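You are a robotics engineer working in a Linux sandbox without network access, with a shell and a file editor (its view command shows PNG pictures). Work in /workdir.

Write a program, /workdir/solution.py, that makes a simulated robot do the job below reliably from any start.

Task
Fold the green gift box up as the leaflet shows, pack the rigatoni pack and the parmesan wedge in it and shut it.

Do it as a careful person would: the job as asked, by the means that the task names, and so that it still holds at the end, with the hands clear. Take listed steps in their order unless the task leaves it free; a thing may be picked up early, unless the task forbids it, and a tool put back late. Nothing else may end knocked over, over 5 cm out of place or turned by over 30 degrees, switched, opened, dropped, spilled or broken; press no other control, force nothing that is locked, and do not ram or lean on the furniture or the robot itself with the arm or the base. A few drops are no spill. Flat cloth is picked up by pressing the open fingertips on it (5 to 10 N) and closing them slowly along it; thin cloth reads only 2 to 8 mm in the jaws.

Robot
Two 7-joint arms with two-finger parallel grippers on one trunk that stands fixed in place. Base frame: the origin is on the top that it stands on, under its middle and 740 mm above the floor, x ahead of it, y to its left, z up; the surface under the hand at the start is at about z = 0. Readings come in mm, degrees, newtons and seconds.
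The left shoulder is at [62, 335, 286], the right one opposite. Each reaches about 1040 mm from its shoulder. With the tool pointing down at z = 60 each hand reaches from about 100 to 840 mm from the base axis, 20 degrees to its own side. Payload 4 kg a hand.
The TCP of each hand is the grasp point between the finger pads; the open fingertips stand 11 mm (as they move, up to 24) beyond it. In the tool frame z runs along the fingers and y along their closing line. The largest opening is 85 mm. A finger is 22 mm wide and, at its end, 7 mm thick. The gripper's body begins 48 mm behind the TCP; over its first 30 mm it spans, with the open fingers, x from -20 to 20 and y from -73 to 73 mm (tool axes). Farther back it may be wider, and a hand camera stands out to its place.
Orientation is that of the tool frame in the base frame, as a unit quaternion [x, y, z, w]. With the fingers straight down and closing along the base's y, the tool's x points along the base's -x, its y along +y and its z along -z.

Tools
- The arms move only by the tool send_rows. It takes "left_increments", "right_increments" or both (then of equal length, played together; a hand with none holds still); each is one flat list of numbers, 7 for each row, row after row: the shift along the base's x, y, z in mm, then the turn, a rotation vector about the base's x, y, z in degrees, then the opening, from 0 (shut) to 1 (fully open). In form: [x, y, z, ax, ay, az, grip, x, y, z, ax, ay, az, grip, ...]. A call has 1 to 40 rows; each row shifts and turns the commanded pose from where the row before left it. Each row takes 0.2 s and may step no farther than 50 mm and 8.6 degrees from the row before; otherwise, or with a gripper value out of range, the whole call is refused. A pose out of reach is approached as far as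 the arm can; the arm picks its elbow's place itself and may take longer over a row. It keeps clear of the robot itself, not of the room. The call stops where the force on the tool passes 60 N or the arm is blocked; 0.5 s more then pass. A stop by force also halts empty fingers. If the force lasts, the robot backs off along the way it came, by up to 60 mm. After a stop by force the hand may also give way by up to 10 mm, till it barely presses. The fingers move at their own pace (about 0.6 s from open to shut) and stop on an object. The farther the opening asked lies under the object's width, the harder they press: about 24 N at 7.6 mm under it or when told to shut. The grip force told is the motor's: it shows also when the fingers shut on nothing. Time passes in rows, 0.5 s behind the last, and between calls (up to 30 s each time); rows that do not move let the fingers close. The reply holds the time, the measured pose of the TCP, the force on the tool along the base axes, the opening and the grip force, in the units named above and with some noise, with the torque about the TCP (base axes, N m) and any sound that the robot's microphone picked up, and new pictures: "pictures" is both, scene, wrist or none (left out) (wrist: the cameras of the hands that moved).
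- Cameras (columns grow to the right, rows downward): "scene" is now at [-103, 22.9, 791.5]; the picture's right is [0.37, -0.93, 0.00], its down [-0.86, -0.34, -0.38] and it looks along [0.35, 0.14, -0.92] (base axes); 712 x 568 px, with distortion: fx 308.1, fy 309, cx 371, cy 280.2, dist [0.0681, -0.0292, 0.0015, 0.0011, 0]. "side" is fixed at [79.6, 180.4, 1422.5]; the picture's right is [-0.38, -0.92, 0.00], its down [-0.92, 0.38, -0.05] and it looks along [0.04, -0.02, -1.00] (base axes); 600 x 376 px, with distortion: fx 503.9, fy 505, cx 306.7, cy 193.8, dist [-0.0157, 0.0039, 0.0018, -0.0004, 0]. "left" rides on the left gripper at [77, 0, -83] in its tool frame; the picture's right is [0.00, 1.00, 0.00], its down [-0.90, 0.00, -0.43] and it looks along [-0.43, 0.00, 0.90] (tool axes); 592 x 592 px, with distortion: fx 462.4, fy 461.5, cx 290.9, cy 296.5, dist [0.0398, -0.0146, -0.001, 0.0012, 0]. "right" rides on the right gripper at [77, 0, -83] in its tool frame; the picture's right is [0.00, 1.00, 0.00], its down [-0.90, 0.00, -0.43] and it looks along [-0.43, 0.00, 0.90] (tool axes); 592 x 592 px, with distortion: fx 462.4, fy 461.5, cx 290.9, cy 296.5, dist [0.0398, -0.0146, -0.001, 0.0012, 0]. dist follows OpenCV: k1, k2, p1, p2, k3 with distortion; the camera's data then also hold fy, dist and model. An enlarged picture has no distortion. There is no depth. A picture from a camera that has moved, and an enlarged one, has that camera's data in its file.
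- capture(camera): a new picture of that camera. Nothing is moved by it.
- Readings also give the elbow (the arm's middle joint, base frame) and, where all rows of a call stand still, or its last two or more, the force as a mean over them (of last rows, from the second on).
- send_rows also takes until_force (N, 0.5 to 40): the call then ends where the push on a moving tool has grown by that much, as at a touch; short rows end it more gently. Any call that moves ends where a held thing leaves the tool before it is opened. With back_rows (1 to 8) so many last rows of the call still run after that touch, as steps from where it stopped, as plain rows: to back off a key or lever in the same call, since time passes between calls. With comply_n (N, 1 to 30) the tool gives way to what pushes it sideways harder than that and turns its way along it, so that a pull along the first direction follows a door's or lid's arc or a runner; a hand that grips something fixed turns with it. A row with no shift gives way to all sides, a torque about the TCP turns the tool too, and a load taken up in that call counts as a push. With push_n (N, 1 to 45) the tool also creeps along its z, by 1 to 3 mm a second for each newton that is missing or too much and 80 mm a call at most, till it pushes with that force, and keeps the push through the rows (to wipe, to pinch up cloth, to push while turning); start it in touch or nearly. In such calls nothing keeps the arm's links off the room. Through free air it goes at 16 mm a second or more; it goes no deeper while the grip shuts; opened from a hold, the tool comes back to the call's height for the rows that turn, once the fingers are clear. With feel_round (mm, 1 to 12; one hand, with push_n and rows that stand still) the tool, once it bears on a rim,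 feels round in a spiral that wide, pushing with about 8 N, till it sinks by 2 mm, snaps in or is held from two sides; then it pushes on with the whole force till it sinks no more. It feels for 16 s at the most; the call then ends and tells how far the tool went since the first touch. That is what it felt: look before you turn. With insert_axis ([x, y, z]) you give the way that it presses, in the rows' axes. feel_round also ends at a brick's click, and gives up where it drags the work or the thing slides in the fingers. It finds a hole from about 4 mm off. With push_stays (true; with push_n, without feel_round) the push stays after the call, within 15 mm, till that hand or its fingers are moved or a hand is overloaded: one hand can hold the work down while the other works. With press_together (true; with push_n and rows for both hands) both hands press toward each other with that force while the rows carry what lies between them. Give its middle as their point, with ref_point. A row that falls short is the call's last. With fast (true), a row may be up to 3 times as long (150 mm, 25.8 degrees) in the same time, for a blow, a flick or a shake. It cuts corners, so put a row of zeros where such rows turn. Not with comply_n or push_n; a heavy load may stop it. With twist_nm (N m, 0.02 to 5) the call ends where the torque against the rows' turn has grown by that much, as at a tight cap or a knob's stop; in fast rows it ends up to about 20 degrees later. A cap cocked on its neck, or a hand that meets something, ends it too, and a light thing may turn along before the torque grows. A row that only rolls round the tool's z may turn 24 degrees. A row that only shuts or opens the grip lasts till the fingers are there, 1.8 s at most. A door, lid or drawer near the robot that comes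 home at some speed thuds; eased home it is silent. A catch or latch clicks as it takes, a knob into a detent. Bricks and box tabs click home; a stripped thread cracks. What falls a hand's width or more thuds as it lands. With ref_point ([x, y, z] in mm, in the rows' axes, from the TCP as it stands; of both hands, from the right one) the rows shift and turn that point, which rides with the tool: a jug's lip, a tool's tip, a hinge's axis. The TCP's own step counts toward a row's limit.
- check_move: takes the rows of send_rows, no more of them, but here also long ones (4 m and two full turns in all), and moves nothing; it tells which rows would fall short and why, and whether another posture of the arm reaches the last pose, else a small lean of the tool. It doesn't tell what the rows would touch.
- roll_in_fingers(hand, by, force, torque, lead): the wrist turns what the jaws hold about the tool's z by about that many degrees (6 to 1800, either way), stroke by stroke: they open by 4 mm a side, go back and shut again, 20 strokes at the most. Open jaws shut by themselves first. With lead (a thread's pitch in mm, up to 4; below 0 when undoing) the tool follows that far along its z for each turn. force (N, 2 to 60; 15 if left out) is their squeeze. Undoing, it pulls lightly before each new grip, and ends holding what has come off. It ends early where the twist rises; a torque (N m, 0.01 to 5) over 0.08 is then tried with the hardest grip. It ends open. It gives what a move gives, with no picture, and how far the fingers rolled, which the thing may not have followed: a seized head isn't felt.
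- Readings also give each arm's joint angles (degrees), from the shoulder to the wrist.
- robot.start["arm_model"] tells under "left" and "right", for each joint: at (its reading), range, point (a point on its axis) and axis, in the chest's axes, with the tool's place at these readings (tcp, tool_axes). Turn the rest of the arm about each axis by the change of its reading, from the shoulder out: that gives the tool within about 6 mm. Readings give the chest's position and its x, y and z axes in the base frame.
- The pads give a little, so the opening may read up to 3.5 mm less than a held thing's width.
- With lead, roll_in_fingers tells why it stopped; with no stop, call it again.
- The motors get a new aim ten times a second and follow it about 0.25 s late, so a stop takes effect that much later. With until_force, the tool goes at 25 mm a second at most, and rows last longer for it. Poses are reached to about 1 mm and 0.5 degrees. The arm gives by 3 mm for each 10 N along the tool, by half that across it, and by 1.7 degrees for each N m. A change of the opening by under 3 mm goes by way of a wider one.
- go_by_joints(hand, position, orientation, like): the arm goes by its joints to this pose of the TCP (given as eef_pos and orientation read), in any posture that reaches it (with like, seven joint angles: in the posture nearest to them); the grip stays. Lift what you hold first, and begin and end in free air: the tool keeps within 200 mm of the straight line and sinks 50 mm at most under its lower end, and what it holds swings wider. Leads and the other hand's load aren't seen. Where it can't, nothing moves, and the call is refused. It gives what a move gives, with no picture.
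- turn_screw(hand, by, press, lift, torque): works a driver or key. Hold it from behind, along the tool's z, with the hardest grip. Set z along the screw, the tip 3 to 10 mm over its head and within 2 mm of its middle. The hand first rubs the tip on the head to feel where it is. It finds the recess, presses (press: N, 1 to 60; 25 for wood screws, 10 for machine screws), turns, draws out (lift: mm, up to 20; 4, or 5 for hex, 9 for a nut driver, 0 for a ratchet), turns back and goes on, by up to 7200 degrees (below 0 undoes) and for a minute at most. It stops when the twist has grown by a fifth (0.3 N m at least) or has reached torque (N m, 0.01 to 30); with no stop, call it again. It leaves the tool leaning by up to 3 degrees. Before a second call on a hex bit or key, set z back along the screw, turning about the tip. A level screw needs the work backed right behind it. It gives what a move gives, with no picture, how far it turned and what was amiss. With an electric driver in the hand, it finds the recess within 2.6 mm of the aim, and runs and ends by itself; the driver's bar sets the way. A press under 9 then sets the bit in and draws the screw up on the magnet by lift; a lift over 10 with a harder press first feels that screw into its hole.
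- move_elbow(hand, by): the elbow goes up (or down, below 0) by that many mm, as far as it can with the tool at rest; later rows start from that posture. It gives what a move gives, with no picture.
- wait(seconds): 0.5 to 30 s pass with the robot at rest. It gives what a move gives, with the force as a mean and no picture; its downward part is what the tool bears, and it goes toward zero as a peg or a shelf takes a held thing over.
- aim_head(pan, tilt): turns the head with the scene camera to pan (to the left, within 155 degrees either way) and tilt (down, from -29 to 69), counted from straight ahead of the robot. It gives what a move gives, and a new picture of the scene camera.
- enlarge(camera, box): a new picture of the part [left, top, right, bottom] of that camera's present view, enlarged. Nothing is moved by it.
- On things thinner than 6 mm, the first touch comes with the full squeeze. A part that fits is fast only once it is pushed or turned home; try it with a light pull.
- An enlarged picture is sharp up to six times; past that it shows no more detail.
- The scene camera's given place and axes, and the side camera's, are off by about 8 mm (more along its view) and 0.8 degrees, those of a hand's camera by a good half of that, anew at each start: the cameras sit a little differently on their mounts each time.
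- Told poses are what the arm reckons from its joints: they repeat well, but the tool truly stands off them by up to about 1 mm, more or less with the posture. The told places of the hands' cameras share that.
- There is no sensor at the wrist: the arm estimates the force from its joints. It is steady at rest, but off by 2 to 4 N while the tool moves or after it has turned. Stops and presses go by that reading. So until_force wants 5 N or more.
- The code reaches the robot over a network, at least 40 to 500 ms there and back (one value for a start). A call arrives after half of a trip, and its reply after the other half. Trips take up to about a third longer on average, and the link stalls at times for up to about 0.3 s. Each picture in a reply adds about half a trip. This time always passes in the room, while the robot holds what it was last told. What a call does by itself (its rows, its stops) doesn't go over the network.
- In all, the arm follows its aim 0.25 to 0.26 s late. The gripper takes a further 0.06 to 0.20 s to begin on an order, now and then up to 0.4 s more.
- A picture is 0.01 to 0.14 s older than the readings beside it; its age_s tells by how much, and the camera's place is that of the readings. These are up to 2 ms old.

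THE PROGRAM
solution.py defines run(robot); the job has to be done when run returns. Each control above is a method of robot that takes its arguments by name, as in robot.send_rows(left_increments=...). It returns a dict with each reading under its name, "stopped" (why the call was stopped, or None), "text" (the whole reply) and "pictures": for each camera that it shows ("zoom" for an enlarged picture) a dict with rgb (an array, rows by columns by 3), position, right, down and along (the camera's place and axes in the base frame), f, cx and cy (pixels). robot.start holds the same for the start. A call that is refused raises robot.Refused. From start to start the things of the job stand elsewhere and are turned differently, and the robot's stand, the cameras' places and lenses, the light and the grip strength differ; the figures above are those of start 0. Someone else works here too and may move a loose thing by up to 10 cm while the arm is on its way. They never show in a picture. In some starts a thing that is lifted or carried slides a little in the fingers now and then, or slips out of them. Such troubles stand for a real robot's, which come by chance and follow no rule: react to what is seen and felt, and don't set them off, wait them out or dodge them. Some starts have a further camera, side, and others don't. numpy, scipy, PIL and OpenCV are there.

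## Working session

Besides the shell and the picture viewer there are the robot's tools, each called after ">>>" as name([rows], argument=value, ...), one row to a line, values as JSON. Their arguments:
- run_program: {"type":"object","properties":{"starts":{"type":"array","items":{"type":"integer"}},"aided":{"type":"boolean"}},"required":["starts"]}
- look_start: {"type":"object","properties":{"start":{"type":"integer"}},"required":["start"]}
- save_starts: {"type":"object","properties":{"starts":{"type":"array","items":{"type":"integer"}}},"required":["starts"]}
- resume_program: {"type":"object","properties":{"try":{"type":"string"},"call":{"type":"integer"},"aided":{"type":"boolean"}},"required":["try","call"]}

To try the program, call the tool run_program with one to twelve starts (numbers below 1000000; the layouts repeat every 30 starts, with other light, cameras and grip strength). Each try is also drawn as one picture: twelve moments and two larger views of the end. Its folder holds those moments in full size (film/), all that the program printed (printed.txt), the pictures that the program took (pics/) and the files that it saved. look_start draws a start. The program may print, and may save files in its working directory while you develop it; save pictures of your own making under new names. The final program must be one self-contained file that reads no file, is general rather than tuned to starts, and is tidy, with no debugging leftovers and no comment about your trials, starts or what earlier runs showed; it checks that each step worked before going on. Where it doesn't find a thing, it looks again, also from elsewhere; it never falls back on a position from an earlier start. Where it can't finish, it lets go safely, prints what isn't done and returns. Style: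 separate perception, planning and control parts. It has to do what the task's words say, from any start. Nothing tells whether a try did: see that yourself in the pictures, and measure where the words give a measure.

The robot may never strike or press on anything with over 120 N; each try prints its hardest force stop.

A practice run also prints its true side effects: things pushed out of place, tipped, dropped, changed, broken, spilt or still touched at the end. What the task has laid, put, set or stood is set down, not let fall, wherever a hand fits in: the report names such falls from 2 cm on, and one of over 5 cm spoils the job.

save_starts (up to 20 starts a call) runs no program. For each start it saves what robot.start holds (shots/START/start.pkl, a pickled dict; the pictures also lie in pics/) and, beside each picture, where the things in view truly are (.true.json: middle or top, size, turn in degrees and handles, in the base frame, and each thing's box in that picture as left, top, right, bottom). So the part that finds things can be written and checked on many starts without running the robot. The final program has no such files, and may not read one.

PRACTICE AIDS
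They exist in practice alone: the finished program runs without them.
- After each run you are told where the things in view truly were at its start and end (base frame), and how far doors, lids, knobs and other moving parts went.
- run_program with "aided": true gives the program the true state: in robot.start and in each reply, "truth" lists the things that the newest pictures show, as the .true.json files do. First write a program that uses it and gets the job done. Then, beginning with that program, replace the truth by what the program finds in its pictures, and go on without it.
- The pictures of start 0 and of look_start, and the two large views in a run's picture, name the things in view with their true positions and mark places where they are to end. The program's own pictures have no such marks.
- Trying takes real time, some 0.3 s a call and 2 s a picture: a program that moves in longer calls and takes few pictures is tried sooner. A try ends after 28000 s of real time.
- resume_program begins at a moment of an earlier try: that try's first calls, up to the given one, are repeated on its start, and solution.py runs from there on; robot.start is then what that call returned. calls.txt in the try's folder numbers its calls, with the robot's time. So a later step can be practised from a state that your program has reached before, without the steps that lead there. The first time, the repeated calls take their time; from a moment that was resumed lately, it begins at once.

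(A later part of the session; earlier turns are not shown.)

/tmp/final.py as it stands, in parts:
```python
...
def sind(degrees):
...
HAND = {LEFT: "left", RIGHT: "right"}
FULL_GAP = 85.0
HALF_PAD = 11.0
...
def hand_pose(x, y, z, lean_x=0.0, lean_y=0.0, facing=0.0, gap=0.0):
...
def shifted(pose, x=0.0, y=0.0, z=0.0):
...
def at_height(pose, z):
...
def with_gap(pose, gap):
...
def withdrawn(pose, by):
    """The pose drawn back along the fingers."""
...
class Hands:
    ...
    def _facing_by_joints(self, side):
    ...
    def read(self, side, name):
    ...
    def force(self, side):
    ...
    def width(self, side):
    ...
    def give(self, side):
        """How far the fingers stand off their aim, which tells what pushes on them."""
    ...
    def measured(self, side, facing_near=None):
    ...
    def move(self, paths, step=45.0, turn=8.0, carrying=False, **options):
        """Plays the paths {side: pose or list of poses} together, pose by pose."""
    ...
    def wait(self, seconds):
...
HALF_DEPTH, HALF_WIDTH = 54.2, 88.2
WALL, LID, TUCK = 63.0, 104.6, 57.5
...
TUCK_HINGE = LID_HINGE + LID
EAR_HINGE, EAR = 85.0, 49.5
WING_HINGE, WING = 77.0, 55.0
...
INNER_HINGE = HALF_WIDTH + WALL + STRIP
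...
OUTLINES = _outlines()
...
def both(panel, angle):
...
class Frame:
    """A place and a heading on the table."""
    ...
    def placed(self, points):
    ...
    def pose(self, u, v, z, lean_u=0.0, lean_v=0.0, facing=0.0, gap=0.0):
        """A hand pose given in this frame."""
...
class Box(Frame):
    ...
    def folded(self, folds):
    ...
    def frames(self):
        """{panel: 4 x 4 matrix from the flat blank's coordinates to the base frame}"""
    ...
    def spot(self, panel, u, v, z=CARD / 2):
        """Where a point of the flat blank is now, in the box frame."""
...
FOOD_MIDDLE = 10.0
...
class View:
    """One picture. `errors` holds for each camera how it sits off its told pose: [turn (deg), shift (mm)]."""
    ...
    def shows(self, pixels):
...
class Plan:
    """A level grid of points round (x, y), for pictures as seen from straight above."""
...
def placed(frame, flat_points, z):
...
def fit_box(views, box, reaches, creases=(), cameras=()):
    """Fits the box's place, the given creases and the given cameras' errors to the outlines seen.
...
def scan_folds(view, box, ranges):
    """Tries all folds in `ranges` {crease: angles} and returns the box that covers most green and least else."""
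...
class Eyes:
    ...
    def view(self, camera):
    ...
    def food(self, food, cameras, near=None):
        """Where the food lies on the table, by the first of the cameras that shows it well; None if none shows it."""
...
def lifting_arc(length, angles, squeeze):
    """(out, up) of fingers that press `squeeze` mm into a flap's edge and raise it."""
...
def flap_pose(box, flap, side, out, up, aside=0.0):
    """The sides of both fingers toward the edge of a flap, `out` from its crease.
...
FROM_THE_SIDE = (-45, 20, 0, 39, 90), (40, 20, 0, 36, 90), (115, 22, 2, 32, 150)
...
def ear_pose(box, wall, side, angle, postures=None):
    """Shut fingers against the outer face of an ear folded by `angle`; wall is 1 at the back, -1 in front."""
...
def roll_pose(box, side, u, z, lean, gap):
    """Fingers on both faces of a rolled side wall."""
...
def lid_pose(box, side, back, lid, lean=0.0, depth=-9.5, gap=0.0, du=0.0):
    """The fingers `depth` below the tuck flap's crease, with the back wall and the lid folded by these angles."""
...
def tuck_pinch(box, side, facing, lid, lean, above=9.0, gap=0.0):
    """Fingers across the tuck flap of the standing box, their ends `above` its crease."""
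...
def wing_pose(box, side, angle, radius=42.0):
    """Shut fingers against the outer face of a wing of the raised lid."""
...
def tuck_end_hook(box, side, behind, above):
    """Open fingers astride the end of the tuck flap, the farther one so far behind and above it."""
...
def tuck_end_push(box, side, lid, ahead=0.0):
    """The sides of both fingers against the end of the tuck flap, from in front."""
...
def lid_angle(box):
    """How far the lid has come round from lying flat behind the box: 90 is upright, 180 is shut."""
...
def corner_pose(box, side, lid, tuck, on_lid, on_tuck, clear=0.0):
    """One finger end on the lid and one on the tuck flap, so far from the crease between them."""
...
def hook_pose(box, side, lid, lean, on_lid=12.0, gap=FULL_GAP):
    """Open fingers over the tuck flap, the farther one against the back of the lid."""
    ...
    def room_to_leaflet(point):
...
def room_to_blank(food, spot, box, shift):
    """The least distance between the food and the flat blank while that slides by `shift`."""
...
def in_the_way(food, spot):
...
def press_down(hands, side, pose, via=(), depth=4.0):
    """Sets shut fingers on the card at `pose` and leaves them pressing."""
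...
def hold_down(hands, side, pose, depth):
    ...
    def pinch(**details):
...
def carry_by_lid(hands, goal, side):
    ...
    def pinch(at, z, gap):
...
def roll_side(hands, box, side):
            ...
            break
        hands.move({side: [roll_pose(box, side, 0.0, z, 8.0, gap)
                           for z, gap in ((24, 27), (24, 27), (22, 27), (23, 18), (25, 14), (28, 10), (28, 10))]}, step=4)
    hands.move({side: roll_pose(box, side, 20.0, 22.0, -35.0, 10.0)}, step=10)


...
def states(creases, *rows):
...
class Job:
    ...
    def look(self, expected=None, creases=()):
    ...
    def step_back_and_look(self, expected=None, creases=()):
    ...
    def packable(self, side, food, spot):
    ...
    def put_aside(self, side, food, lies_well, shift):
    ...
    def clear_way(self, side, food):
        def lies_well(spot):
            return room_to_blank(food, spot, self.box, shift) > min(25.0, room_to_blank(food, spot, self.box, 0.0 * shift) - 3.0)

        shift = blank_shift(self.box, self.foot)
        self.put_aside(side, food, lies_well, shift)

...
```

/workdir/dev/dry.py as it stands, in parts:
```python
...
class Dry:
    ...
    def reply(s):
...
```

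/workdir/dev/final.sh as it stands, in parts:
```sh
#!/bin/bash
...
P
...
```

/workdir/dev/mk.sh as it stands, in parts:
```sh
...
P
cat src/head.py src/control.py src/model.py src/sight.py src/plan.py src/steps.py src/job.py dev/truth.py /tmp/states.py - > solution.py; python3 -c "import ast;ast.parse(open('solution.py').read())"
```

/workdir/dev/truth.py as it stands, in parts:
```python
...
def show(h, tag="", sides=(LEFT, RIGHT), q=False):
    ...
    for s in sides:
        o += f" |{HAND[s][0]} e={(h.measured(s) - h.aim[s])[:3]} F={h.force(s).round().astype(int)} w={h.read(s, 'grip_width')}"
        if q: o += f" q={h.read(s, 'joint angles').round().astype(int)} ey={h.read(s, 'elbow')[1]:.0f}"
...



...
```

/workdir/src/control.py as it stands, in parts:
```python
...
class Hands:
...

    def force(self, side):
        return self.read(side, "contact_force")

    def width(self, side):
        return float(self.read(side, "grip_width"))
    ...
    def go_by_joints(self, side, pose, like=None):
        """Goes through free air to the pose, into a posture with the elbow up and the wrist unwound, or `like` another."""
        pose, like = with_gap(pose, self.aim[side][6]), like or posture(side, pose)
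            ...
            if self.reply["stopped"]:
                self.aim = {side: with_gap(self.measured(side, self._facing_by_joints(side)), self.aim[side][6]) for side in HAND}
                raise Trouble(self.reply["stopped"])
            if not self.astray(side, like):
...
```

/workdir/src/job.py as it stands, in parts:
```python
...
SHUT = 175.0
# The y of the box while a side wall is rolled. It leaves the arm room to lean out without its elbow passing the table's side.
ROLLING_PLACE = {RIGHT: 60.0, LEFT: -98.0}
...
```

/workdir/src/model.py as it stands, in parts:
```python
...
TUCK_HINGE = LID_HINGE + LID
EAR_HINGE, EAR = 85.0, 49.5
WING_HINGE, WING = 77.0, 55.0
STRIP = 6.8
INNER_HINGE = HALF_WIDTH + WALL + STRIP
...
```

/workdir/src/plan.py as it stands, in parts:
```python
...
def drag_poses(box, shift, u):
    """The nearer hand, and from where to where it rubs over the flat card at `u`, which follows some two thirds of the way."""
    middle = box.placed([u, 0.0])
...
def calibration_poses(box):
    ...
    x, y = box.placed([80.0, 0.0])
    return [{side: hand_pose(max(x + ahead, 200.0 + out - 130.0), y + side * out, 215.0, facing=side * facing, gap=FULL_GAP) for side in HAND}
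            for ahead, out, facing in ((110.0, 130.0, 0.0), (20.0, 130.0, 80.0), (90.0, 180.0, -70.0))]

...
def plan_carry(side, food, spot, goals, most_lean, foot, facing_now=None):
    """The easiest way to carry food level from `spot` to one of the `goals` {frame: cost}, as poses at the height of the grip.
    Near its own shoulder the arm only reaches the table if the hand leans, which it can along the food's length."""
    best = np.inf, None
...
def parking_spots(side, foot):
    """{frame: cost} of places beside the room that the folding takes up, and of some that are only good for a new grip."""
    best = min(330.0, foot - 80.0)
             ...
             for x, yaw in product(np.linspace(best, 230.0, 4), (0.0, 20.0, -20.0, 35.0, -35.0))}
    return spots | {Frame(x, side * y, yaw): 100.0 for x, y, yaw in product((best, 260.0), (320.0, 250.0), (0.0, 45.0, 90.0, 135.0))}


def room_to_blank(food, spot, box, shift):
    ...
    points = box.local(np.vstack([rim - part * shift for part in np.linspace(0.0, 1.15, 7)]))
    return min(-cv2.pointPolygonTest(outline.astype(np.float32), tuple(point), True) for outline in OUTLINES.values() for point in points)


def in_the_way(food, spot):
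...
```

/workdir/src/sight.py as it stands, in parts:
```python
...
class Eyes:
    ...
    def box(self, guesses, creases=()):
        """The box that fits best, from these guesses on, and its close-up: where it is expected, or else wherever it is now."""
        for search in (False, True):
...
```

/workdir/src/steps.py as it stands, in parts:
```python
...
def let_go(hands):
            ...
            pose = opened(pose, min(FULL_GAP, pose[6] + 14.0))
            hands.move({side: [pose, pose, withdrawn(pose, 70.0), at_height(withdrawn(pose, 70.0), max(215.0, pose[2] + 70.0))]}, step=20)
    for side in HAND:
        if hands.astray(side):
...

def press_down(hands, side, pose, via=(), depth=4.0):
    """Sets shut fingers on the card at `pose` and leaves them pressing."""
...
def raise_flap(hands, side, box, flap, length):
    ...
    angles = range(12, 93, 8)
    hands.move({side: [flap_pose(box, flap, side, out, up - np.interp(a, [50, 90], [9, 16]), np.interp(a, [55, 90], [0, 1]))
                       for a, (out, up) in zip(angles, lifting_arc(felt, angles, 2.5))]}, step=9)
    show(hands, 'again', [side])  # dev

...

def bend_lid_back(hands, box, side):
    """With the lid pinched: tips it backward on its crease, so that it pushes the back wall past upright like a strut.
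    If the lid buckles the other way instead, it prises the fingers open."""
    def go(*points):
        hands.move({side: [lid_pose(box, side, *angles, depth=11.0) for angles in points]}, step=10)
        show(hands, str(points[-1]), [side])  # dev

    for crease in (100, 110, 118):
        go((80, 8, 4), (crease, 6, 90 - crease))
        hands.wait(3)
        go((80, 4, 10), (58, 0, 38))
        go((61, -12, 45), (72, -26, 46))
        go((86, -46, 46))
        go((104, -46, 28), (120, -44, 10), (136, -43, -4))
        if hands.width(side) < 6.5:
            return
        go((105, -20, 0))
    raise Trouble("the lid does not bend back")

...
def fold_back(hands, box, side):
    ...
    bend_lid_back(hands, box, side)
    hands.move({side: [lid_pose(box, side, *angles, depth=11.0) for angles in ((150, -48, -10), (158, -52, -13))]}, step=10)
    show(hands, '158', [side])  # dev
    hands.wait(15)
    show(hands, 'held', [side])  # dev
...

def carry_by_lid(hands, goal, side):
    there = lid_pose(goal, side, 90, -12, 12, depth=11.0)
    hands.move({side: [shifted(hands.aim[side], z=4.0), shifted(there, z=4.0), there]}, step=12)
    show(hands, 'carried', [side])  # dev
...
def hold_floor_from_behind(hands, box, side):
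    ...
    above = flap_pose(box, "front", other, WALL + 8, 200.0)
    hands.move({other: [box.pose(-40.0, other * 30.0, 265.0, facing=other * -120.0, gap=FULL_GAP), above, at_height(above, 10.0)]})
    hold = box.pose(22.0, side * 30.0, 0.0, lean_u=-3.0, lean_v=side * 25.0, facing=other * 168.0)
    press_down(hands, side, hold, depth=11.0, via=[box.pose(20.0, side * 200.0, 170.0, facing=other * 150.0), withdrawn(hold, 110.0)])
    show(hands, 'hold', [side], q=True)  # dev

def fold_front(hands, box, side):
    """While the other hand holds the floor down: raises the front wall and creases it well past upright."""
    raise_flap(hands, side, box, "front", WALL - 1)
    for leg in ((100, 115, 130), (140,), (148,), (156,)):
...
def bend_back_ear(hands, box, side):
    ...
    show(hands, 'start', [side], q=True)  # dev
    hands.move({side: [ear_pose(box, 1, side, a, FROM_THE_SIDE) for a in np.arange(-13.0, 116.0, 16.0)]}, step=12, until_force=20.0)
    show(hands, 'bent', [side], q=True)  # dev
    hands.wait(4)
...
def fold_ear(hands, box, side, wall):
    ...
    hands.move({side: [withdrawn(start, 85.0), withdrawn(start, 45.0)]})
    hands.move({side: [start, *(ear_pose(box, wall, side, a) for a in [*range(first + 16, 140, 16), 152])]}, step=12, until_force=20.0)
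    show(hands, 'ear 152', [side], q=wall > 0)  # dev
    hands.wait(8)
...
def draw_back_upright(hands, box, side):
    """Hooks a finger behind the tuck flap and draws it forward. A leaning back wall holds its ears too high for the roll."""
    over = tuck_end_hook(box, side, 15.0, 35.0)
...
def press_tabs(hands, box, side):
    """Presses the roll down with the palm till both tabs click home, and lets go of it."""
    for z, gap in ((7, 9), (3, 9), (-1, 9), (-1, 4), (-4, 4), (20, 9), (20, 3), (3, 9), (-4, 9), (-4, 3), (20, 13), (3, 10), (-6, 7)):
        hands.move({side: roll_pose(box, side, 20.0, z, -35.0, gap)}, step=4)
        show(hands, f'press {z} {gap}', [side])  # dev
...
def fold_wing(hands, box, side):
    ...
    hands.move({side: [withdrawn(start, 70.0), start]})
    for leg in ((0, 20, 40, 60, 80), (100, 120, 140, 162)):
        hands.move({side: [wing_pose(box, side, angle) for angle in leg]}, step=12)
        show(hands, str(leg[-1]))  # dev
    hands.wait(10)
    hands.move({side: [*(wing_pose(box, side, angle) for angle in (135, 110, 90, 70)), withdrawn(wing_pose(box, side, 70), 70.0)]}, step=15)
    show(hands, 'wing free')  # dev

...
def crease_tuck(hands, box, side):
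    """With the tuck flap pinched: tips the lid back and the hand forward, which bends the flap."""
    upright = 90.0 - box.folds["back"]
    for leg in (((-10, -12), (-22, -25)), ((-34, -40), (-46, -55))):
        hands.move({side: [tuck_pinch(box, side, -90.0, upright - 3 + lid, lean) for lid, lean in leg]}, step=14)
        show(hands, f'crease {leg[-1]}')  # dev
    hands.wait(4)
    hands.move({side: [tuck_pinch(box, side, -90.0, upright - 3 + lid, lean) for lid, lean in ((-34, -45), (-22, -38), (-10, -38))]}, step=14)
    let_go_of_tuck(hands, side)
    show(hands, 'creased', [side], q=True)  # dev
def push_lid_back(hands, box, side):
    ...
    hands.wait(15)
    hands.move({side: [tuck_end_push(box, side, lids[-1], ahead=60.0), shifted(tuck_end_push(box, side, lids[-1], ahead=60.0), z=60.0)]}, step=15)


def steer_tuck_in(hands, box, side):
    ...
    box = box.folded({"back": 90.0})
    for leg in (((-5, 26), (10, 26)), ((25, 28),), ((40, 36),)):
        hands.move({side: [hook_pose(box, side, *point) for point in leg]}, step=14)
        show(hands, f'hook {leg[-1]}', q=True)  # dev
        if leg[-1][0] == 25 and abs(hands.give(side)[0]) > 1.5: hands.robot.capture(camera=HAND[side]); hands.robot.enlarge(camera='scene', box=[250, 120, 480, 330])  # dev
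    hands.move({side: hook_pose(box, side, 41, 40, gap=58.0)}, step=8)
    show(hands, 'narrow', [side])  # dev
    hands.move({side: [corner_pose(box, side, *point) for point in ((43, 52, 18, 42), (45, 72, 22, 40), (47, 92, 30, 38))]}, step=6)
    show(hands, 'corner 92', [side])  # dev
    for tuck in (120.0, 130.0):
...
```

```bash
cd /workdir; cp -r src /tmp/src_061; python3 - <<'E'
def sub(f,a,b):
    f=f'src/{f}.py'; s=open(f).read(); assert s.count(a)==1,(f,a,s.count(a)); open(f,'w').write(s.replace(a,b))
sub('control','''    def force(self, side):
        return self.read(side, "contact_force")

''','')
s=open('dev/truth.py').read().replace("h.force(s)","h.read(s, 'contact_force')"); open('dev/truth.py','w').write(s)
sub('model','EAR_HINGE, EAR = 85.0, 49.5\nWING_HINGE, WING = 77.0, 55.0\n','EAR_HINGE, WING_HINGE = 85.0, 77.0\n')
sub('control','''"""Goes through free air to the pose, into a posture with the elbow up and the wrist unwound, or `like` another."""''','''"""Goes through free air to the pose, with the elbow up and the wrist unwound, or in a posture `like` this."""''')
sub('control','''                self.aim = {side: with_gap(self.measured(side, self._facing_by_joints(side)), self.aim[side][6]) for side in HAND}
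''','''                self.aim = {side: with_gap(self.measured(side, self._facing_by_joints(side)), aim[6])
                            for side, aim in self.aim.items()}
''')
sub('plan','''"""The nearer hand, and from where to where it rubs over the flat card at `u`, which follows some two thirds of the way."""''','''"""The nearer hand, and from where to where it rubs over the flat card at `u`. The card slips, and lags behind."""''')
sub('plan','''    """The easiest way to carry food level from `spot` to one of the `goals` {frame: cost}, as poses at the height of the grip.
    Near its own shoulder the arm only reaches the table if the hand leans, which it can along the food's length."""''','''    """The easiest way to carry food level from `spot` to one of the `goals` {frame: cost}, as poses on the table.
    Near its own shoulder the arm only reaches down if the hand leans, which it can along the food's length."""''')
sub('plan','''"""{frame: cost} of places beside the room that the folding takes up, and of some that are only good for a new grip."""''','''"""{frame: cost} of places beside the room that the folding takes up, and of some only good for a new grip."""''')
sub('job','''# The y of the box while a side wall is rolled. It leaves the arm room to lean out without its elbow passing the table's side.''','''# The y of the box while a side wall is rolled. The arm can lean out there without its elbow passing the table's side.''')
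sub('sight','''"""The box that fits best, from these guesses on, and its close-up: where it is expected, or else wherever it is now."""''','''"""The box that fits best and its close-up: near one of the guesses, or else wherever it is now."""''')
sub('steps','''"""With the lid pinched: tips it backward on its crease, so that it pushes the back wall past upright like a strut.
    If the lid buckles the other way instead, it prises the fingers open."""
    def go(*points):
        hands.move({side: [lid_pose(box, side, *angles, depth=11.0) for angles in points]}, step=10)
        show(hands, str(points[-1]), [side])  # dev

    for crease in (100, 110, 118):
        go((80, 8, 4), (crease, 6, 90 - crease))
        hands.wait(3)
        go((80, 4, 10), (58, 0, 38))
        go((61, -12, 45), (72, -26, 46))
        go((86, -46, 46))
        go((104, -46, 28), (120, -44, 10), (136, -43, -4))
        if hands.width(side) < 6.5:
            return
        go((105, -20, 0))
''','''"""With the lid pinched: tips it backward on its crease, so that it pushes the back wall past upright like a strut.
    If the lid buckles the other way instead, it prises the fingers open."""
    for crease in (100, 110, 118):
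        guide_lid(hands, box, side, (80, 8, 4), (crease, 6, 90 - crease))
        hands.wait(3)
        guide_lid(hands, box, side, (80, 4, 10), (58, 0, 38))
        guide_lid(hands, box, side, (61, -12, 45), (72, -26, 46))
        guide_lid(hands, box, side, (86, -46, 46))
        guide_lid(hands, box, side, (104, -46, 28), (120, -44, 10), (136, -43, -4))
        if hands.width(side) < 6.5:
            return
        guide_lid(hands, box, side, (105, -20, 0))
''')
sub('steps','''def bend_lid_back(hands''','''def guide_lid(hands, box, side, *points):
    """With the lid pinched: leads it through the points (fold of the back wall, fold of the lid, lean of the hand)."""
    hands.move({side: [lid_pose(box, side, *point, depth=11.0) for point in points]}, step=10)
    show(hands, str(points[-1]), [side])  # dev


def bend_lid_back(hands''')
sub('steps','''    hands.move({side: [lid_pose(box, side, *angles, depth=11.0) for angles in ((150, -48, -10), (158, -52, -13))]}, step=10)
    show(hands, '158', [side])  # dev
''','''    guide_lid(hands, box, side, (150, -48, -10), (158, -52, -13))
''')
sub('steps','''    hands.move({side: [lid_pose(box, side, *angles, depth=11.0)
                       for angles in ((140, -44, -6), (120, -32, 2), (104, -22, 8), (90, -12, 12))]}, step=10)
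''','''    guide_lid(hands, box, side, (140, -44, -6), (120, -32, 2), (104, -22, 8), (90, -12, 12))
''')
sub('steps','''def carry_by_lid(hands, goal, side):
''','''def carry_by_lid(hands, goal, side):
    """With the lid pinched: slides the box to `goal` and lets go."""
''')
sub('steps','''"""While the other hand holds the floor down: raises the front wall and creases it well past upright."""''','''"""While the other hand holds the floor down: raises the front wall and creases it well past upright.
    The last pushes are short, so that the crease has time to give."""''')
sub('steps','''"""Hooks a finger behind the tuck flap and draws it forward. A leaning back wall holds its ears too high for the roll."""''','''"""Hooks a finger behind the tuck flap and draws it forward, as a leaning back wall holds its ears too high."""''')
sub('steps','''    for z, gap in ((7, 9), (3, 9), (-1, 9), (-1, 4), (-4, 4), (20, 9), (20, 3), (3, 9), (-4, 9), (-4, 3), (20, 13), (3, 10), (-6, 7)):
''','''    presses = (7, 9), (3, 9), (-1, 9), (-1, 4), (-4, 4)
    presses_anew = (20, 9), (20, 3), (3, 9), (-4, 9), (-4, 3), (20, 13), (3, 10), (-6, 7)
    for z, gap in presses + presses_anew:
''')
sub('steps','''    hands.move({side: [*(wing_pose(box, side, angle) for angle in (135, 110, 90, 70)), withdrawn(wing_pose(box, side, 70), 70.0)]}, step=15)
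''','''    release = [wing_pose(box, side, angle) for angle in (135, 110, 90, 70)]
    hands.move({side: [*release, withdrawn(release[-1], 70.0)]}, step=15)
''')
sub('steps','''    upright = 90.0 - box.folds["back"]
    for leg in (((-10, -12), (-22, -25)), ((-34, -40), (-46, -55))):
        hands.move({side: [tuck_pinch(box, side, -90.0, upright - 3 + lid, lean) for lid, lean in leg]}, step=14)
        show(hands, f'crease {leg[-1]}')  # dev
    hands.wait(4)
    hands.move({side: [tuck_pinch(box, side, -90.0, upright - 3 + lid, lean) for lid, lean in ((-34, -45), (-22, -38), (-10, -38))]}, step=14)
''','''    def poses(*points):
        return [tuck_pinch(box, side, -90.0, 87.0 - box.folds["back"] + lid, lean) for lid, lean in points]

    hands.move({side: poses((-10, -12), (-22, -25), (-34, -40), (-46, -55))}, step=14)
    show(hands, 'crease')  # dev
    hands.wait(4)
    hands.move({side: poses((-34, -45), (-22, -38), (-10, -38))}, step=14)
''')
sub('steps','''    for leg in ((0, 20, 40, 60, 80), (100, 120, 140, 162)):
        hands.move({side: [wing_pose(box, side, angle) for angle in leg]}, step=12)
        show(hands, str(leg[-1]))  # dev
''','''    hands.move({side: [wing_pose(box, side, angle) for angle in (*range(0, 141, 20), 162)]}, step=12)
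    show(hands, '162')  # dev
''')
sub('steps','''    hands.move({side: [tuck_end_push(box, side, lids[-1], ahead=60.0), shifted(tuck_end_push(box, side, lids[-1], ahead=60.0), z=60.0)]}, step=15)
''','''    clear = tuck_end_push(box, side, lids[-1], ahead=60.0)
    hands.move({side: [clear, shifted(clear, z=60.0)]}, step=15)
''')
sub('steps','''    for leg in (((-5, 26), (10, 26)), ((25, 28),), ((40, 36),)):
        hands.move({side: [hook_pose(box, side, *point) for point in leg]}, step=14)
        show(hands, f'hook {leg[-1]}', q=True)  # dev
        if leg[-1][0] == 25 and abs(hands.give(side)[0]) > 1.5: hands.robot.capture(camera=HAND[side]); hands.robot.enlarge(camera='scene', box=[250, 120, 480, 330])  # dev
''','''    hands.move({side: [hook_pose(box, side, *point) for point in ((-5, 26), (10, 26), (25, 28), (40, 36))]}, step=14)
    show(hands, 'hook', q=True)  # dev
''')
sub('steps','''    hands.move({side: [corner_pose(box, side, *point) for point in ((43, 52, 18, 42), (45, 72, 22, 40), (47, 92, 30, 38))]}, step=6)
''','''    bending = (43, 52, 18, 42), (45, 72, 22, 40), (47, 92, 30, 38)
    hands.move({side: [corner_pose(box, side, *point) for point in bending]}, step=6)
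''')
sub('steps','''            hands.move({side: [pose, pose, withdrawn(pose, 70.0), at_height(withdrawn(pose, 70.0), max(215.0, pose[2] + 70.0))]}, step=20)
''','''            back = withdrawn(pose, 70.0)
            hands.move({side: [pose, pose, back, at_height(back, max(215.0, pose[2] + 70.0))]}, step=20)
''')
sub('steps','''    hands.move({other: [box.pose(-40.0, other * 30.0, 265.0, facing=other * -120.0, gap=FULL_GAP), above, at_height(above, 10.0)]})
''','''    over_floor = box.pose(-40.0, other * 30.0, 265.0, facing=other * -120.0, gap=FULL_GAP)
    hands.move({other: [over_floor, above, at_height(above, 10.0)]})
''')
sub('steps','''    press_down(hands, side, hold, depth=11.0, via=[box.pose(20.0, side * 200.0, 170.0, facing=other * 150.0), withdrawn(hold, 110.0)])
''','''    beside = box.pose(20.0, side * 200.0, 170.0, facing=other * 150.0)
    press_down(hands, side, hold, via=[beside, withdrawn(hold, 110.0)], depth=11.0)
''')
sub('steps','''def press_down(hands, side, pose, via=(), depth=4.0):''','''def press_down(hands, side, pose, via, depth):''')
sub('steps','''    hands.move({side: [ear_pose(box, 1, side, a, FROM_THE_SIDE) for a in np.arange(-13.0, 116.0, 16.0)]}, step=12, until_force=20.0)
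''','''    sweep = [ear_pose(box, 1, side, a, FROM_THE_SIDE) for a in range(-13, 116, 16)]
    hands.move({side: sweep}, step=12, until_force=20.0)
''')
sub('steps','''    hands.move({side: [start, *(ear_pose(box, wall, side, a) for a in [*range(first + 16, 140, 16), 152])]}, step=12, until_force=20.0)
''','''    sweep = [ear_pose(box, wall, side, a) for a in (*range(first, 140, 16), 152)]
    hands.move({side: sweep}, step=12, until_force=20.0)
''')
sub('steps','''    hands.move({side: [flap_pose(box, flap, side, out, up - np.interp(a, [50, 90], [9, 16]), np.interp(a, [55, 90], [0, 1]))
                       for a, (out, up) in zip(angles, lifting_arc(felt, angles, 2.5))]}, step=9)
''','''    arc = [flap_pose(box, flap, side, out, up - np.interp(a, [50, 90], [9, 16]), np.interp(a, [55, 90], [0, 1]))
           for a, (out, up) in zip(angles, lifting_arc(felt, angles, 2.5))]
    hands.move({side: arc}, step=9)
''')
sub('plan','''    return [{side: hand_pose(max(x + ahead, 200.0 + out - 130.0), y + side * out, 215.0, facing=side * facing, gap=FULL_GAP) for side in HAND}
''','''    return [{side: hand_pose(max(x + ahead, 70.0 + out), y + side * out, 215.0, facing=side * facing, gap=FULL_GAP)
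             for side in HAND}
''')
sub('plan','''    return spots | {Frame(x, side * y, yaw): 100.0 for x, y, yaw in product((best, 260.0), (320.0, 250.0), (0.0, 45.0, 90.0, 135.0))}
''','''    return spots | {Frame(x, side * y, yaw): 100.0
                    for x, y, yaw in product((best, 260.0), (320.0, 250.0), (0.0, 45.0, 90.0, 135.0))}
''')
sub('plan','''    return min(-cv2.pointPolygonTest(outline.astype(np.float32), tuple(point), True) for outline in OUTLINES.values() for point in points)
''','''    return min(-cv2.pointPolygonTest(outline.astype(np.float32), tuple(point), True)
               for outline in OUTLINES.values() for point in points)
''')
E
awk 'length>120 && !/# dev$/ {print FILENAME":"FNR":"$0}' src/{head,control,model,sight,plan,steps,job}.py | sed 's/^src.//; s/.py//'
```

```text
model:49:              "strip": [(-56.5, HALF_WIDTH + WALL), (-52.5, INNER_HINGE), (52.5, INNER_HINGE), (56.5, HALF_WIDTH + WALL)],
sight:22:        self.yellow = ((red - blue > 0.16 * red + 0.015) & (red > green) & (red - green < 0.44 * (red - blue))).astype(np.float32)
sight:135:        expected = bare & (np.abs(width) > 0.2) & view.shows(pixels + 4.0 * normals) & view.shows(pixels - 4.0 * normals)
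sight:140:        fall = (tint[:, 8:-16] - tint[:, 16:-8]) * (green[:, :-24] > 0.5) * (green[:, 24:] < 0.5) * view.shows(lines[:, 24:])
sight:153:        return np.vstack([placed(frames[panel], points + out * normals + along * normals[:, ::-1] * [1, -1], self.heights[panel])
sight:183:    start = np.hstack([box.x, box.y, box.yaw, *(box.folds[crease] for crease in creases), *(errors[name] for name in cameras)])
sight:283:        return View("scene", self.robot.enlarge(camera="scene", box=corners.ravel().tolist())["pictures"]["zoom"], self.errors)
sight:292:            box, share = max((fit_box([view], guess, self.reaches, creases) for guess in guesses), key=lambda fit: fit[1])
sight:300:        guess = scan_folds(view, box.folded({"back": 87.0}), {"lid": np.arange(-42.0, 97.0, 5.0), "tuck": np.arange(-90.0, 121.0, 15.0)})
sight:324:        plan = Plan(near.x, near.y, 200.0, 200.0, 1.0, FOOD_MIDDLE) if near else Plan(280.0, 0.0, 350.0, 650.0, 2.0, FOOD_MIDDLE)
plan:19:        return box.pose(0.0, side * (STRIP_MIDDLE + out + HALF_PAD), up, lean_v=side * 1.0, facing=side * -90.0, gap=10.0)
plan:21:    return box.pose(hinge + way * (out + HALF_PAD), side * 44.0 * aside, up, lean_u=way * 1.5, lean_v=side * 4.0 * aside,
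plan:81:    lean_u, lean_v = np.interp(angle, [0.0, 90.0, 160.0], [2.0, -5.0, -16.0]), np.interp(angle, [60.0, 160.0], [8.0, 13.0])
plan:116:    rear, front = folded.spot("lid", TUCK_HINGE - on_lid, 0.0, 0.0), folded.spot("tuck", TUCK_HINGE + on_tuck, 0.0, -clear)
plan:124:    return box.pose(u - gap / 2 * cosd(lean), side * 38.0, z + gap / 2 * sind(lean), lean, side * 3.0, side * -90.0, gap)
plan:172:    if (np.linalg.norm(wrist - shoulder(side)) < 258.0 or twist > 163.0 or room_to_leaflet(wrist) < 70.0 or camera[2] < 42.0
plan:175:    return max(0.0, 35.0 - room_to_leaflet(camera)) + 0.1 * max(0.0, abs(wrist[1]) - 380.0) + 0.1 * max(0.0, twist - 130.0)
plan:184:            return Frame(x, y, yaw).pose(0.0, 0.0, max(food.grip_height, 3.0 + HALF_PAD * sind(abs(lean))), lean, 0.0, turn)
steps:164:    hands.move({side: [flap_pose(box, "tuck", side, *point, aside=1.0) for point in ((10.0, 45.0), (25.0, 75.0))]}, step=15)
steps:279:    hands.move({side: [pinch(box, 110.0, 36.0), pinch(box, 46.0, 36.0)], -side: shifted(hands.aim[-side], y=-side * 50.0)})
steps:355:                           for z, gap in ((24, 27), (24, 27), (22, 27), (23, 18), (25, 14), (28, 10), (28, 10))]}, step=4)
steps:388:    hands.move({side: [tuck_pinch(box, side, facing, lid + 4.0, lean, gap=gap) for gap in (20.0, 0.0, 0.0, 0.0)]}, step=10)
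job:45:        yield Stage("shut the lid", self.shut, (), states(("lid", "tuck"), (-15, 15), (-15, 50), (15, 50), (45, 50), (85, 90)))
job:64:            self.box, self.view = self.eyes.box([self.box.folded(folds) for folds in stage.states], list(stage.states[0]))
job:115:        """Closes in on the food, looking again on the way, and carries it to one of the goals. Returns the last pose."""
job:152:            return room_to_blank(food, spot, self.box, shift) > min(25.0, room_to_blank(food, spot, self.box, 0.0 * shift) - 3.0)
job:159:        return self.put_aside(side, food, lambda spot: not in_the_way(food, spot) and self.packable(side, food, spot), np.zeros(2))
job:209:        hands.move({side: shifted(lid_pose(self.box, side, self.box.folds["back"], self.box.folds["lid"]), z=1.8)}, step=10, turn=2)
job:214:        self.step_back_and_look({"back": 85.0, "lid": -19.0, "tuck": 6.0} | both("back ear", -13.0), ("back", "lid", "tuck"))
job:242:        hold_down(self.hands, -side, self.box.pose(0.0, -side * HALF_WIDTH, 0.0, facing=side * 180.0, gap=FULL_GAP), 9.0)
job:276:        hold_down(hands, -side, self.box.pose(-2.0, -side * 42.0, 0.0, lean_v=-side * 10.0, facing=-side * 90.0, gap=10.0), 8.0)
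job:281:        hands.move({-side: [tuck_end_hook(self.box, -side, 10.0, -14.0), tuck_end_hook(self.box, -side, 10.0, 35.0)]}, step=15)
job:285:        self.step_back_and_look({f"{name} outer": 90.0, f"{name} strip": 80.0, f"{name} inner": 100.0, "back": 89.0}, ("lid",))
```

```bash
cd /workdir; python3 - <<'E'
def sub(f,a,b):
    f=f'src/{f}.py'; s=open(f).read(); assert s.count(a)==1,(f,a,s.count(a)); open(f,'w').write(s.replace(a,b))
sub('model','''(52.5, INNER_HINGE), (56.5, HALF_WIDTH + WALL)],''','''(52.5, INNER_HINGE),
                        (56.5, HALF_WIDTH + WALL)],''')
sub('sight','''        self.yellow = ((red - blue > 0.16 * red + 0.015) & (red > green) & (red - green < 0.44 * (red - blue))).astype(np.float32)
        self.pale = self.yellow * (red - blue < 0.325 * red)
''','''        warmth = red - blue
        self.yellow = np.float32((warmth > 0.16 * red + 0.015) & (red > green) & (red - green < 0.44 * warmth))
        self.pale = self.yellow * (warmth < 0.325 * red)
''')
sub('sight','''        expected = bare & (np.abs(width) > 0.2) & view.shows(pixels + 4.0 * normals) & view.shows(pixels - 4.0 * normals)
''','''        in_view = view.shows(pixels + 4.0 * normals) & view.shows(pixels - 4.0 * normals)
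        expected = bare & in_view & (np.abs(width) > 0.2)
''')
sub('sight','''        fall = (tint[:, 8:-16] - tint[:, 16:-8]) * (green[:, :-24] > 0.5) * (green[:, 24:] < 0.5) * view.shows(lines[:, 24:])
        fall = np.maximum(fall, 0.0)
''','''        green_ends = (green[:, :-24] > 0.5) & (green[:, 24:] < 0.5) & view.shows(lines[:, 24:])
        fall = np.maximum(tint[:, 8:-16] - tint[:, 16:-8], 0.0) * green_ends
''')
sub('sight','''        return np.vstack([placed(frames[panel], points + out * normals + along * normals[:, ::-1] * [1, -1], self.heights[panel])
''','''        return np.vstack([placed(frames[panel], points + out * normals + along * normals[:, ::-1] * [1, -1],
                                 self.heights[panel])
''')
sub('sight','''*(box.folds[crease] for crease in creases), *(errors[name] for name in cameras)])''','''*(box.folds[crease] for crease in creases),
                       *(errors[name] for name in cameras)])''')
sub('sight','''        return View("scene", self.robot.enlarge(camera="scene", box=corners.ravel().tolist())["pictures"]["zoom"], self.errors)
''','''        reply = self.robot.enlarge(camera="scene", box=corners.ravel().tolist())
        return View("scene", reply["pictures"]["zoom"], self.errors)
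''')
sub('sight','''            box, share = max((fit_box([view], guess, self.reaches, creases) for guess in guesses), key=lambda fit: fit[1])
''','''            fits = [fit_box([view], guess, self.reaches, creases) for guess in guesses]
            box, share = max(fits, key=lambda fit: fit[1])
''')
sub('sight','''        guess = scan_folds(view, box.folded({"back": 87.0}), {"lid": np.arange(-42.0, 97.0, 5.0), "tuck": np.arange(-90.0, 121.0, 15.0)})
''','''        ranges = {"lid": np.arange(-42.0, 97.0, 5.0), "tuck": np.arange(-90.0, 121.0, 15.0)}
        guess = scan_folds(view, box.folded({"back": 87.0}), ranges)
''')
sub('sight','''        plan = Plan(near.x, near.y, 200.0, 200.0, 1.0, FOOD_MIDDLE) if near else Plan(280.0, 0.0, 350.0, 650.0, 2.0, FOOD_MIDDLE)
''','''        area = (near.x, near.y, 200.0, 200.0, 1.0) if near else (280.0, 0.0, 350.0, 650.0, 2.0)
        plan = Plan(*area, FOOD_MIDDLE)
''')
sub('plan','''up, lean_v=side * 1.0, facing=side * -90.0, gap=10.0)''','''up,
                        lean_v=side * 1.0, facing=side * -90.0, gap=10.0)''')
sub('plan','''up, lean_u=way * 1.5, lean_v=side * 4.0 * aside,
                    facing=''','''up,
                    lean_u=way * 1.5, lean_v=side * 4.0 * aside, facing=''')
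sub('plan','''    lean_u, lean_v = np.interp(angle, [0.0, 90.0, 160.0], [2.0, -5.0, -16.0]), np.interp(''','''    lean_u = np.interp(angle, [0.0, 90.0, 160.0], [2.0, -5.0, -16.0])
    lean_v = np.interp(''')
sub('plan','''    rear, front = folded.spot("lid", TUCK_HINGE - on_lid, 0.0, 0.0), folded''','''    rear = folded.spot("lid", TUCK_HINGE - on_lid, 0.0, 0.0)
    front = folded''')
sub('plan','''z + gap / 2 * sind(lean), lean, side * 3.0, side * -90.0, gap)''','''z + gap / 2 * sind(lean),
                    lean, side * 3.0, side * -90.0, gap)''')
sub('plan','''twist > 163.0 or room_to_leaflet(wrist) < 70.0 or camera[2] < 42.0
''','''twist > 163.0
            or room_to_leaflet(wrist) < 70.0 or camera[2] < 42.0
''')
sub('plan','''    return max(0.0, 35.0 - room_to_leaflet(camera)) + 0.1 * max(0.0, abs(wrist[1]) - 380.0) + 0.1 * max(0.0, twist - 130.0)
''','''    return (max(0.0, 35.0 - room_to_leaflet(camera)) + 0.1 * max(0.0, abs(wrist[1]) - 380.0)
            + 0.1 * max(0.0, twist - 130.0))
''')
sub('plan','''            return Frame(x, y, yaw).pose(0.0, 0.0, max(food.grip_height, 3.0 + HALF_PAD * sind(abs(lean))), lean, 0.0, turn)
''','''            height = max(food.grip_height, 3.0 + HALF_PAD * sind(abs(lean)))
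            return Frame(x, y, yaw).pose(0.0, 0.0, height, lean, 0.0, turn)
''')
sub('steps','''    hands.move({side: [flap_pose(box, "tuck", side, *point, aside=1.0) for point in ((10.0, 45.0), (25.0, 75.0))]}, step=15)
''','''    hands.move({side: [flap_pose(box, "tuck", side, *point, aside=1.0) for point in ((10, 45), (25, 75))]}, step=15)
''')
sub('steps','''pinch(box, 46.0, 36.0)], -side: shifted(''','''pinch(box, 46.0, 36.0)],
                -side: shifted(''')
sub('steps','''        hands.move({side: [roll_pose(box, side, 0.0, z, 8.0, gap)
                           for z, gap in ((24, 27), (24, 27), (22, 27), (23, 18), (25, 14), (28, 10), (28, 10))]}, step=4)
''','''        new_grip = (24, 27), (24, 27), (22, 27), (23, 18), (25, 14), (28, 10), (28, 10)
        hands.move({side: [roll_pose(box, side, 0.0, z, 8.0, gap) for z, gap in new_grip]}, step=4)
''')
sub('steps','''for gap in (20.0, 0.0, 0.0, 0.0)]}, step=10)''','''for gap in (20, 0, 0, 0)]}, step=10)''')
sub('job','''states(("lid", "tuck"), (-15, 15),''','''states(
            ("lid", "tuck"), (-15, 15),''')
sub('job','''            self.box, self.view = self.eyes.box([self.box.folded(folds) for folds in stage.states], list(stage.states[0]))
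''','''            guesses = [self.box.folded(folds) for folds in stage.states]
            self.box, self.view = self.eyes.box(guesses, list(stage.states[0]))
''')
sub('job','''and carries it to one of the goals. Returns the last pose."""''','''and carries it to a goal. Returns the last pose."""''')
sub('job','''            return room_to_blank(food, spot, self.box, shift) > min(25.0, room_to_blank(food, spot, self.box, 0.0 * shift) - 3.0)
''','''            room_now = room_to_blank(food, spot, self.box, np.zeros(2))
            return room_to_blank(food, spot, self.box, shift) > min(25.0, room_now - 3.0)
''')
sub('job','''        return self.put_aside(side, food, lambda spot: not in_the_way(food, spot) and self.packable(side, food, spot), np.zeros(2))
''','''        def lies_well(spot):
            return not in_the_way(food, spot) and self.packable(side, food, spot)

        return self.put_aside(side, food, lies_well, np.zeros(2))
''')
sub('job','''        hands.move({side: shifted(lid_pose(self.box, side, self.box.folds["back"], self.box.folds["lid"]), z=1.8)}, step=10, turn=2)
        self.look({"tuck": 90.0 - self.box.folds["back"] - self.box.folds["lid"]})
''','''        there = lid_pose(self.box, side, self.box.folds["back"], self.box.folds["lid"])
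        hands.move({side: shifted(there, z=1.8)}, step=10, turn=2)
        self.look({"tuck": 90.0 - lid_angle(self.box)})
''')
sub('job','''| both("back ear", -13.0), ("back", "lid", "tuck"))''','''| both("back ear", -13.0),
                                ("back", "lid", "tuck"))''')
sub('job','''        hold_down(self.hands, -side, self.box.pose(0.0, -side * HALF_WIDTH, 0.0, facing=side * 180.0, gap=FULL_GAP), 9.0)
''','''        hold = self.box.pose(0.0, -side * HALF_WIDTH, 0.0, facing=side * 180.0, gap=FULL_GAP)
        hold_down(self.hands, -side, hold, 9.0)
''')
sub('job','''        hold_down(hands, -side, self.box.pose(-2.0, -side * 42.0, 0.0, lean_v=-side * 10.0, facing=-side * 90.0, gap=10.0), 8.0)
''','''        hold = self.box.pose(-2.0, -side * 42.0, 0.0, lean_v=-side * 10.0, facing=-side * 90.0, gap=10.0)
        hold_down(hands, -side, hold, 8.0)
''')
sub('job','''[tuck_end_hook(self.box, -side, 10.0, -14.0), tuck_end_hook(self.box, -side, 10.0, 35.0)]}''','''[tuck_end_hook(self.box, -side, 10.0, above) for above in (-14.0, 35.0)]}''')
sub('job','''        self.step_back_and_look({f"{name} outer": 90.0, f"{name} strip": 80.0, f"{name} inner": 100.0, "back": 89.0}, ("lid",))
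''','''        rolled = {f"{name} outer": 90.0, f"{name} strip": 80.0, f"{name} inner": 100.0, "back": 89.0}
        self.step_back_and_look(rolled, ("lid",))
''')
E
dev/final.sh; awk 'length>120' /tmp/final.py | wc -l
dev/mk.sh <<'E'
def run(robot): dev_run(robot, attempts=6)
E
python3 -c "
import sys; sys.path.insert(0,'/workdir'); import solution; print('ok')"; rm -rf __pycache__; cp -r src /tmp/src_062
```

```text
1733 /tmp/final.py
0
ok
```

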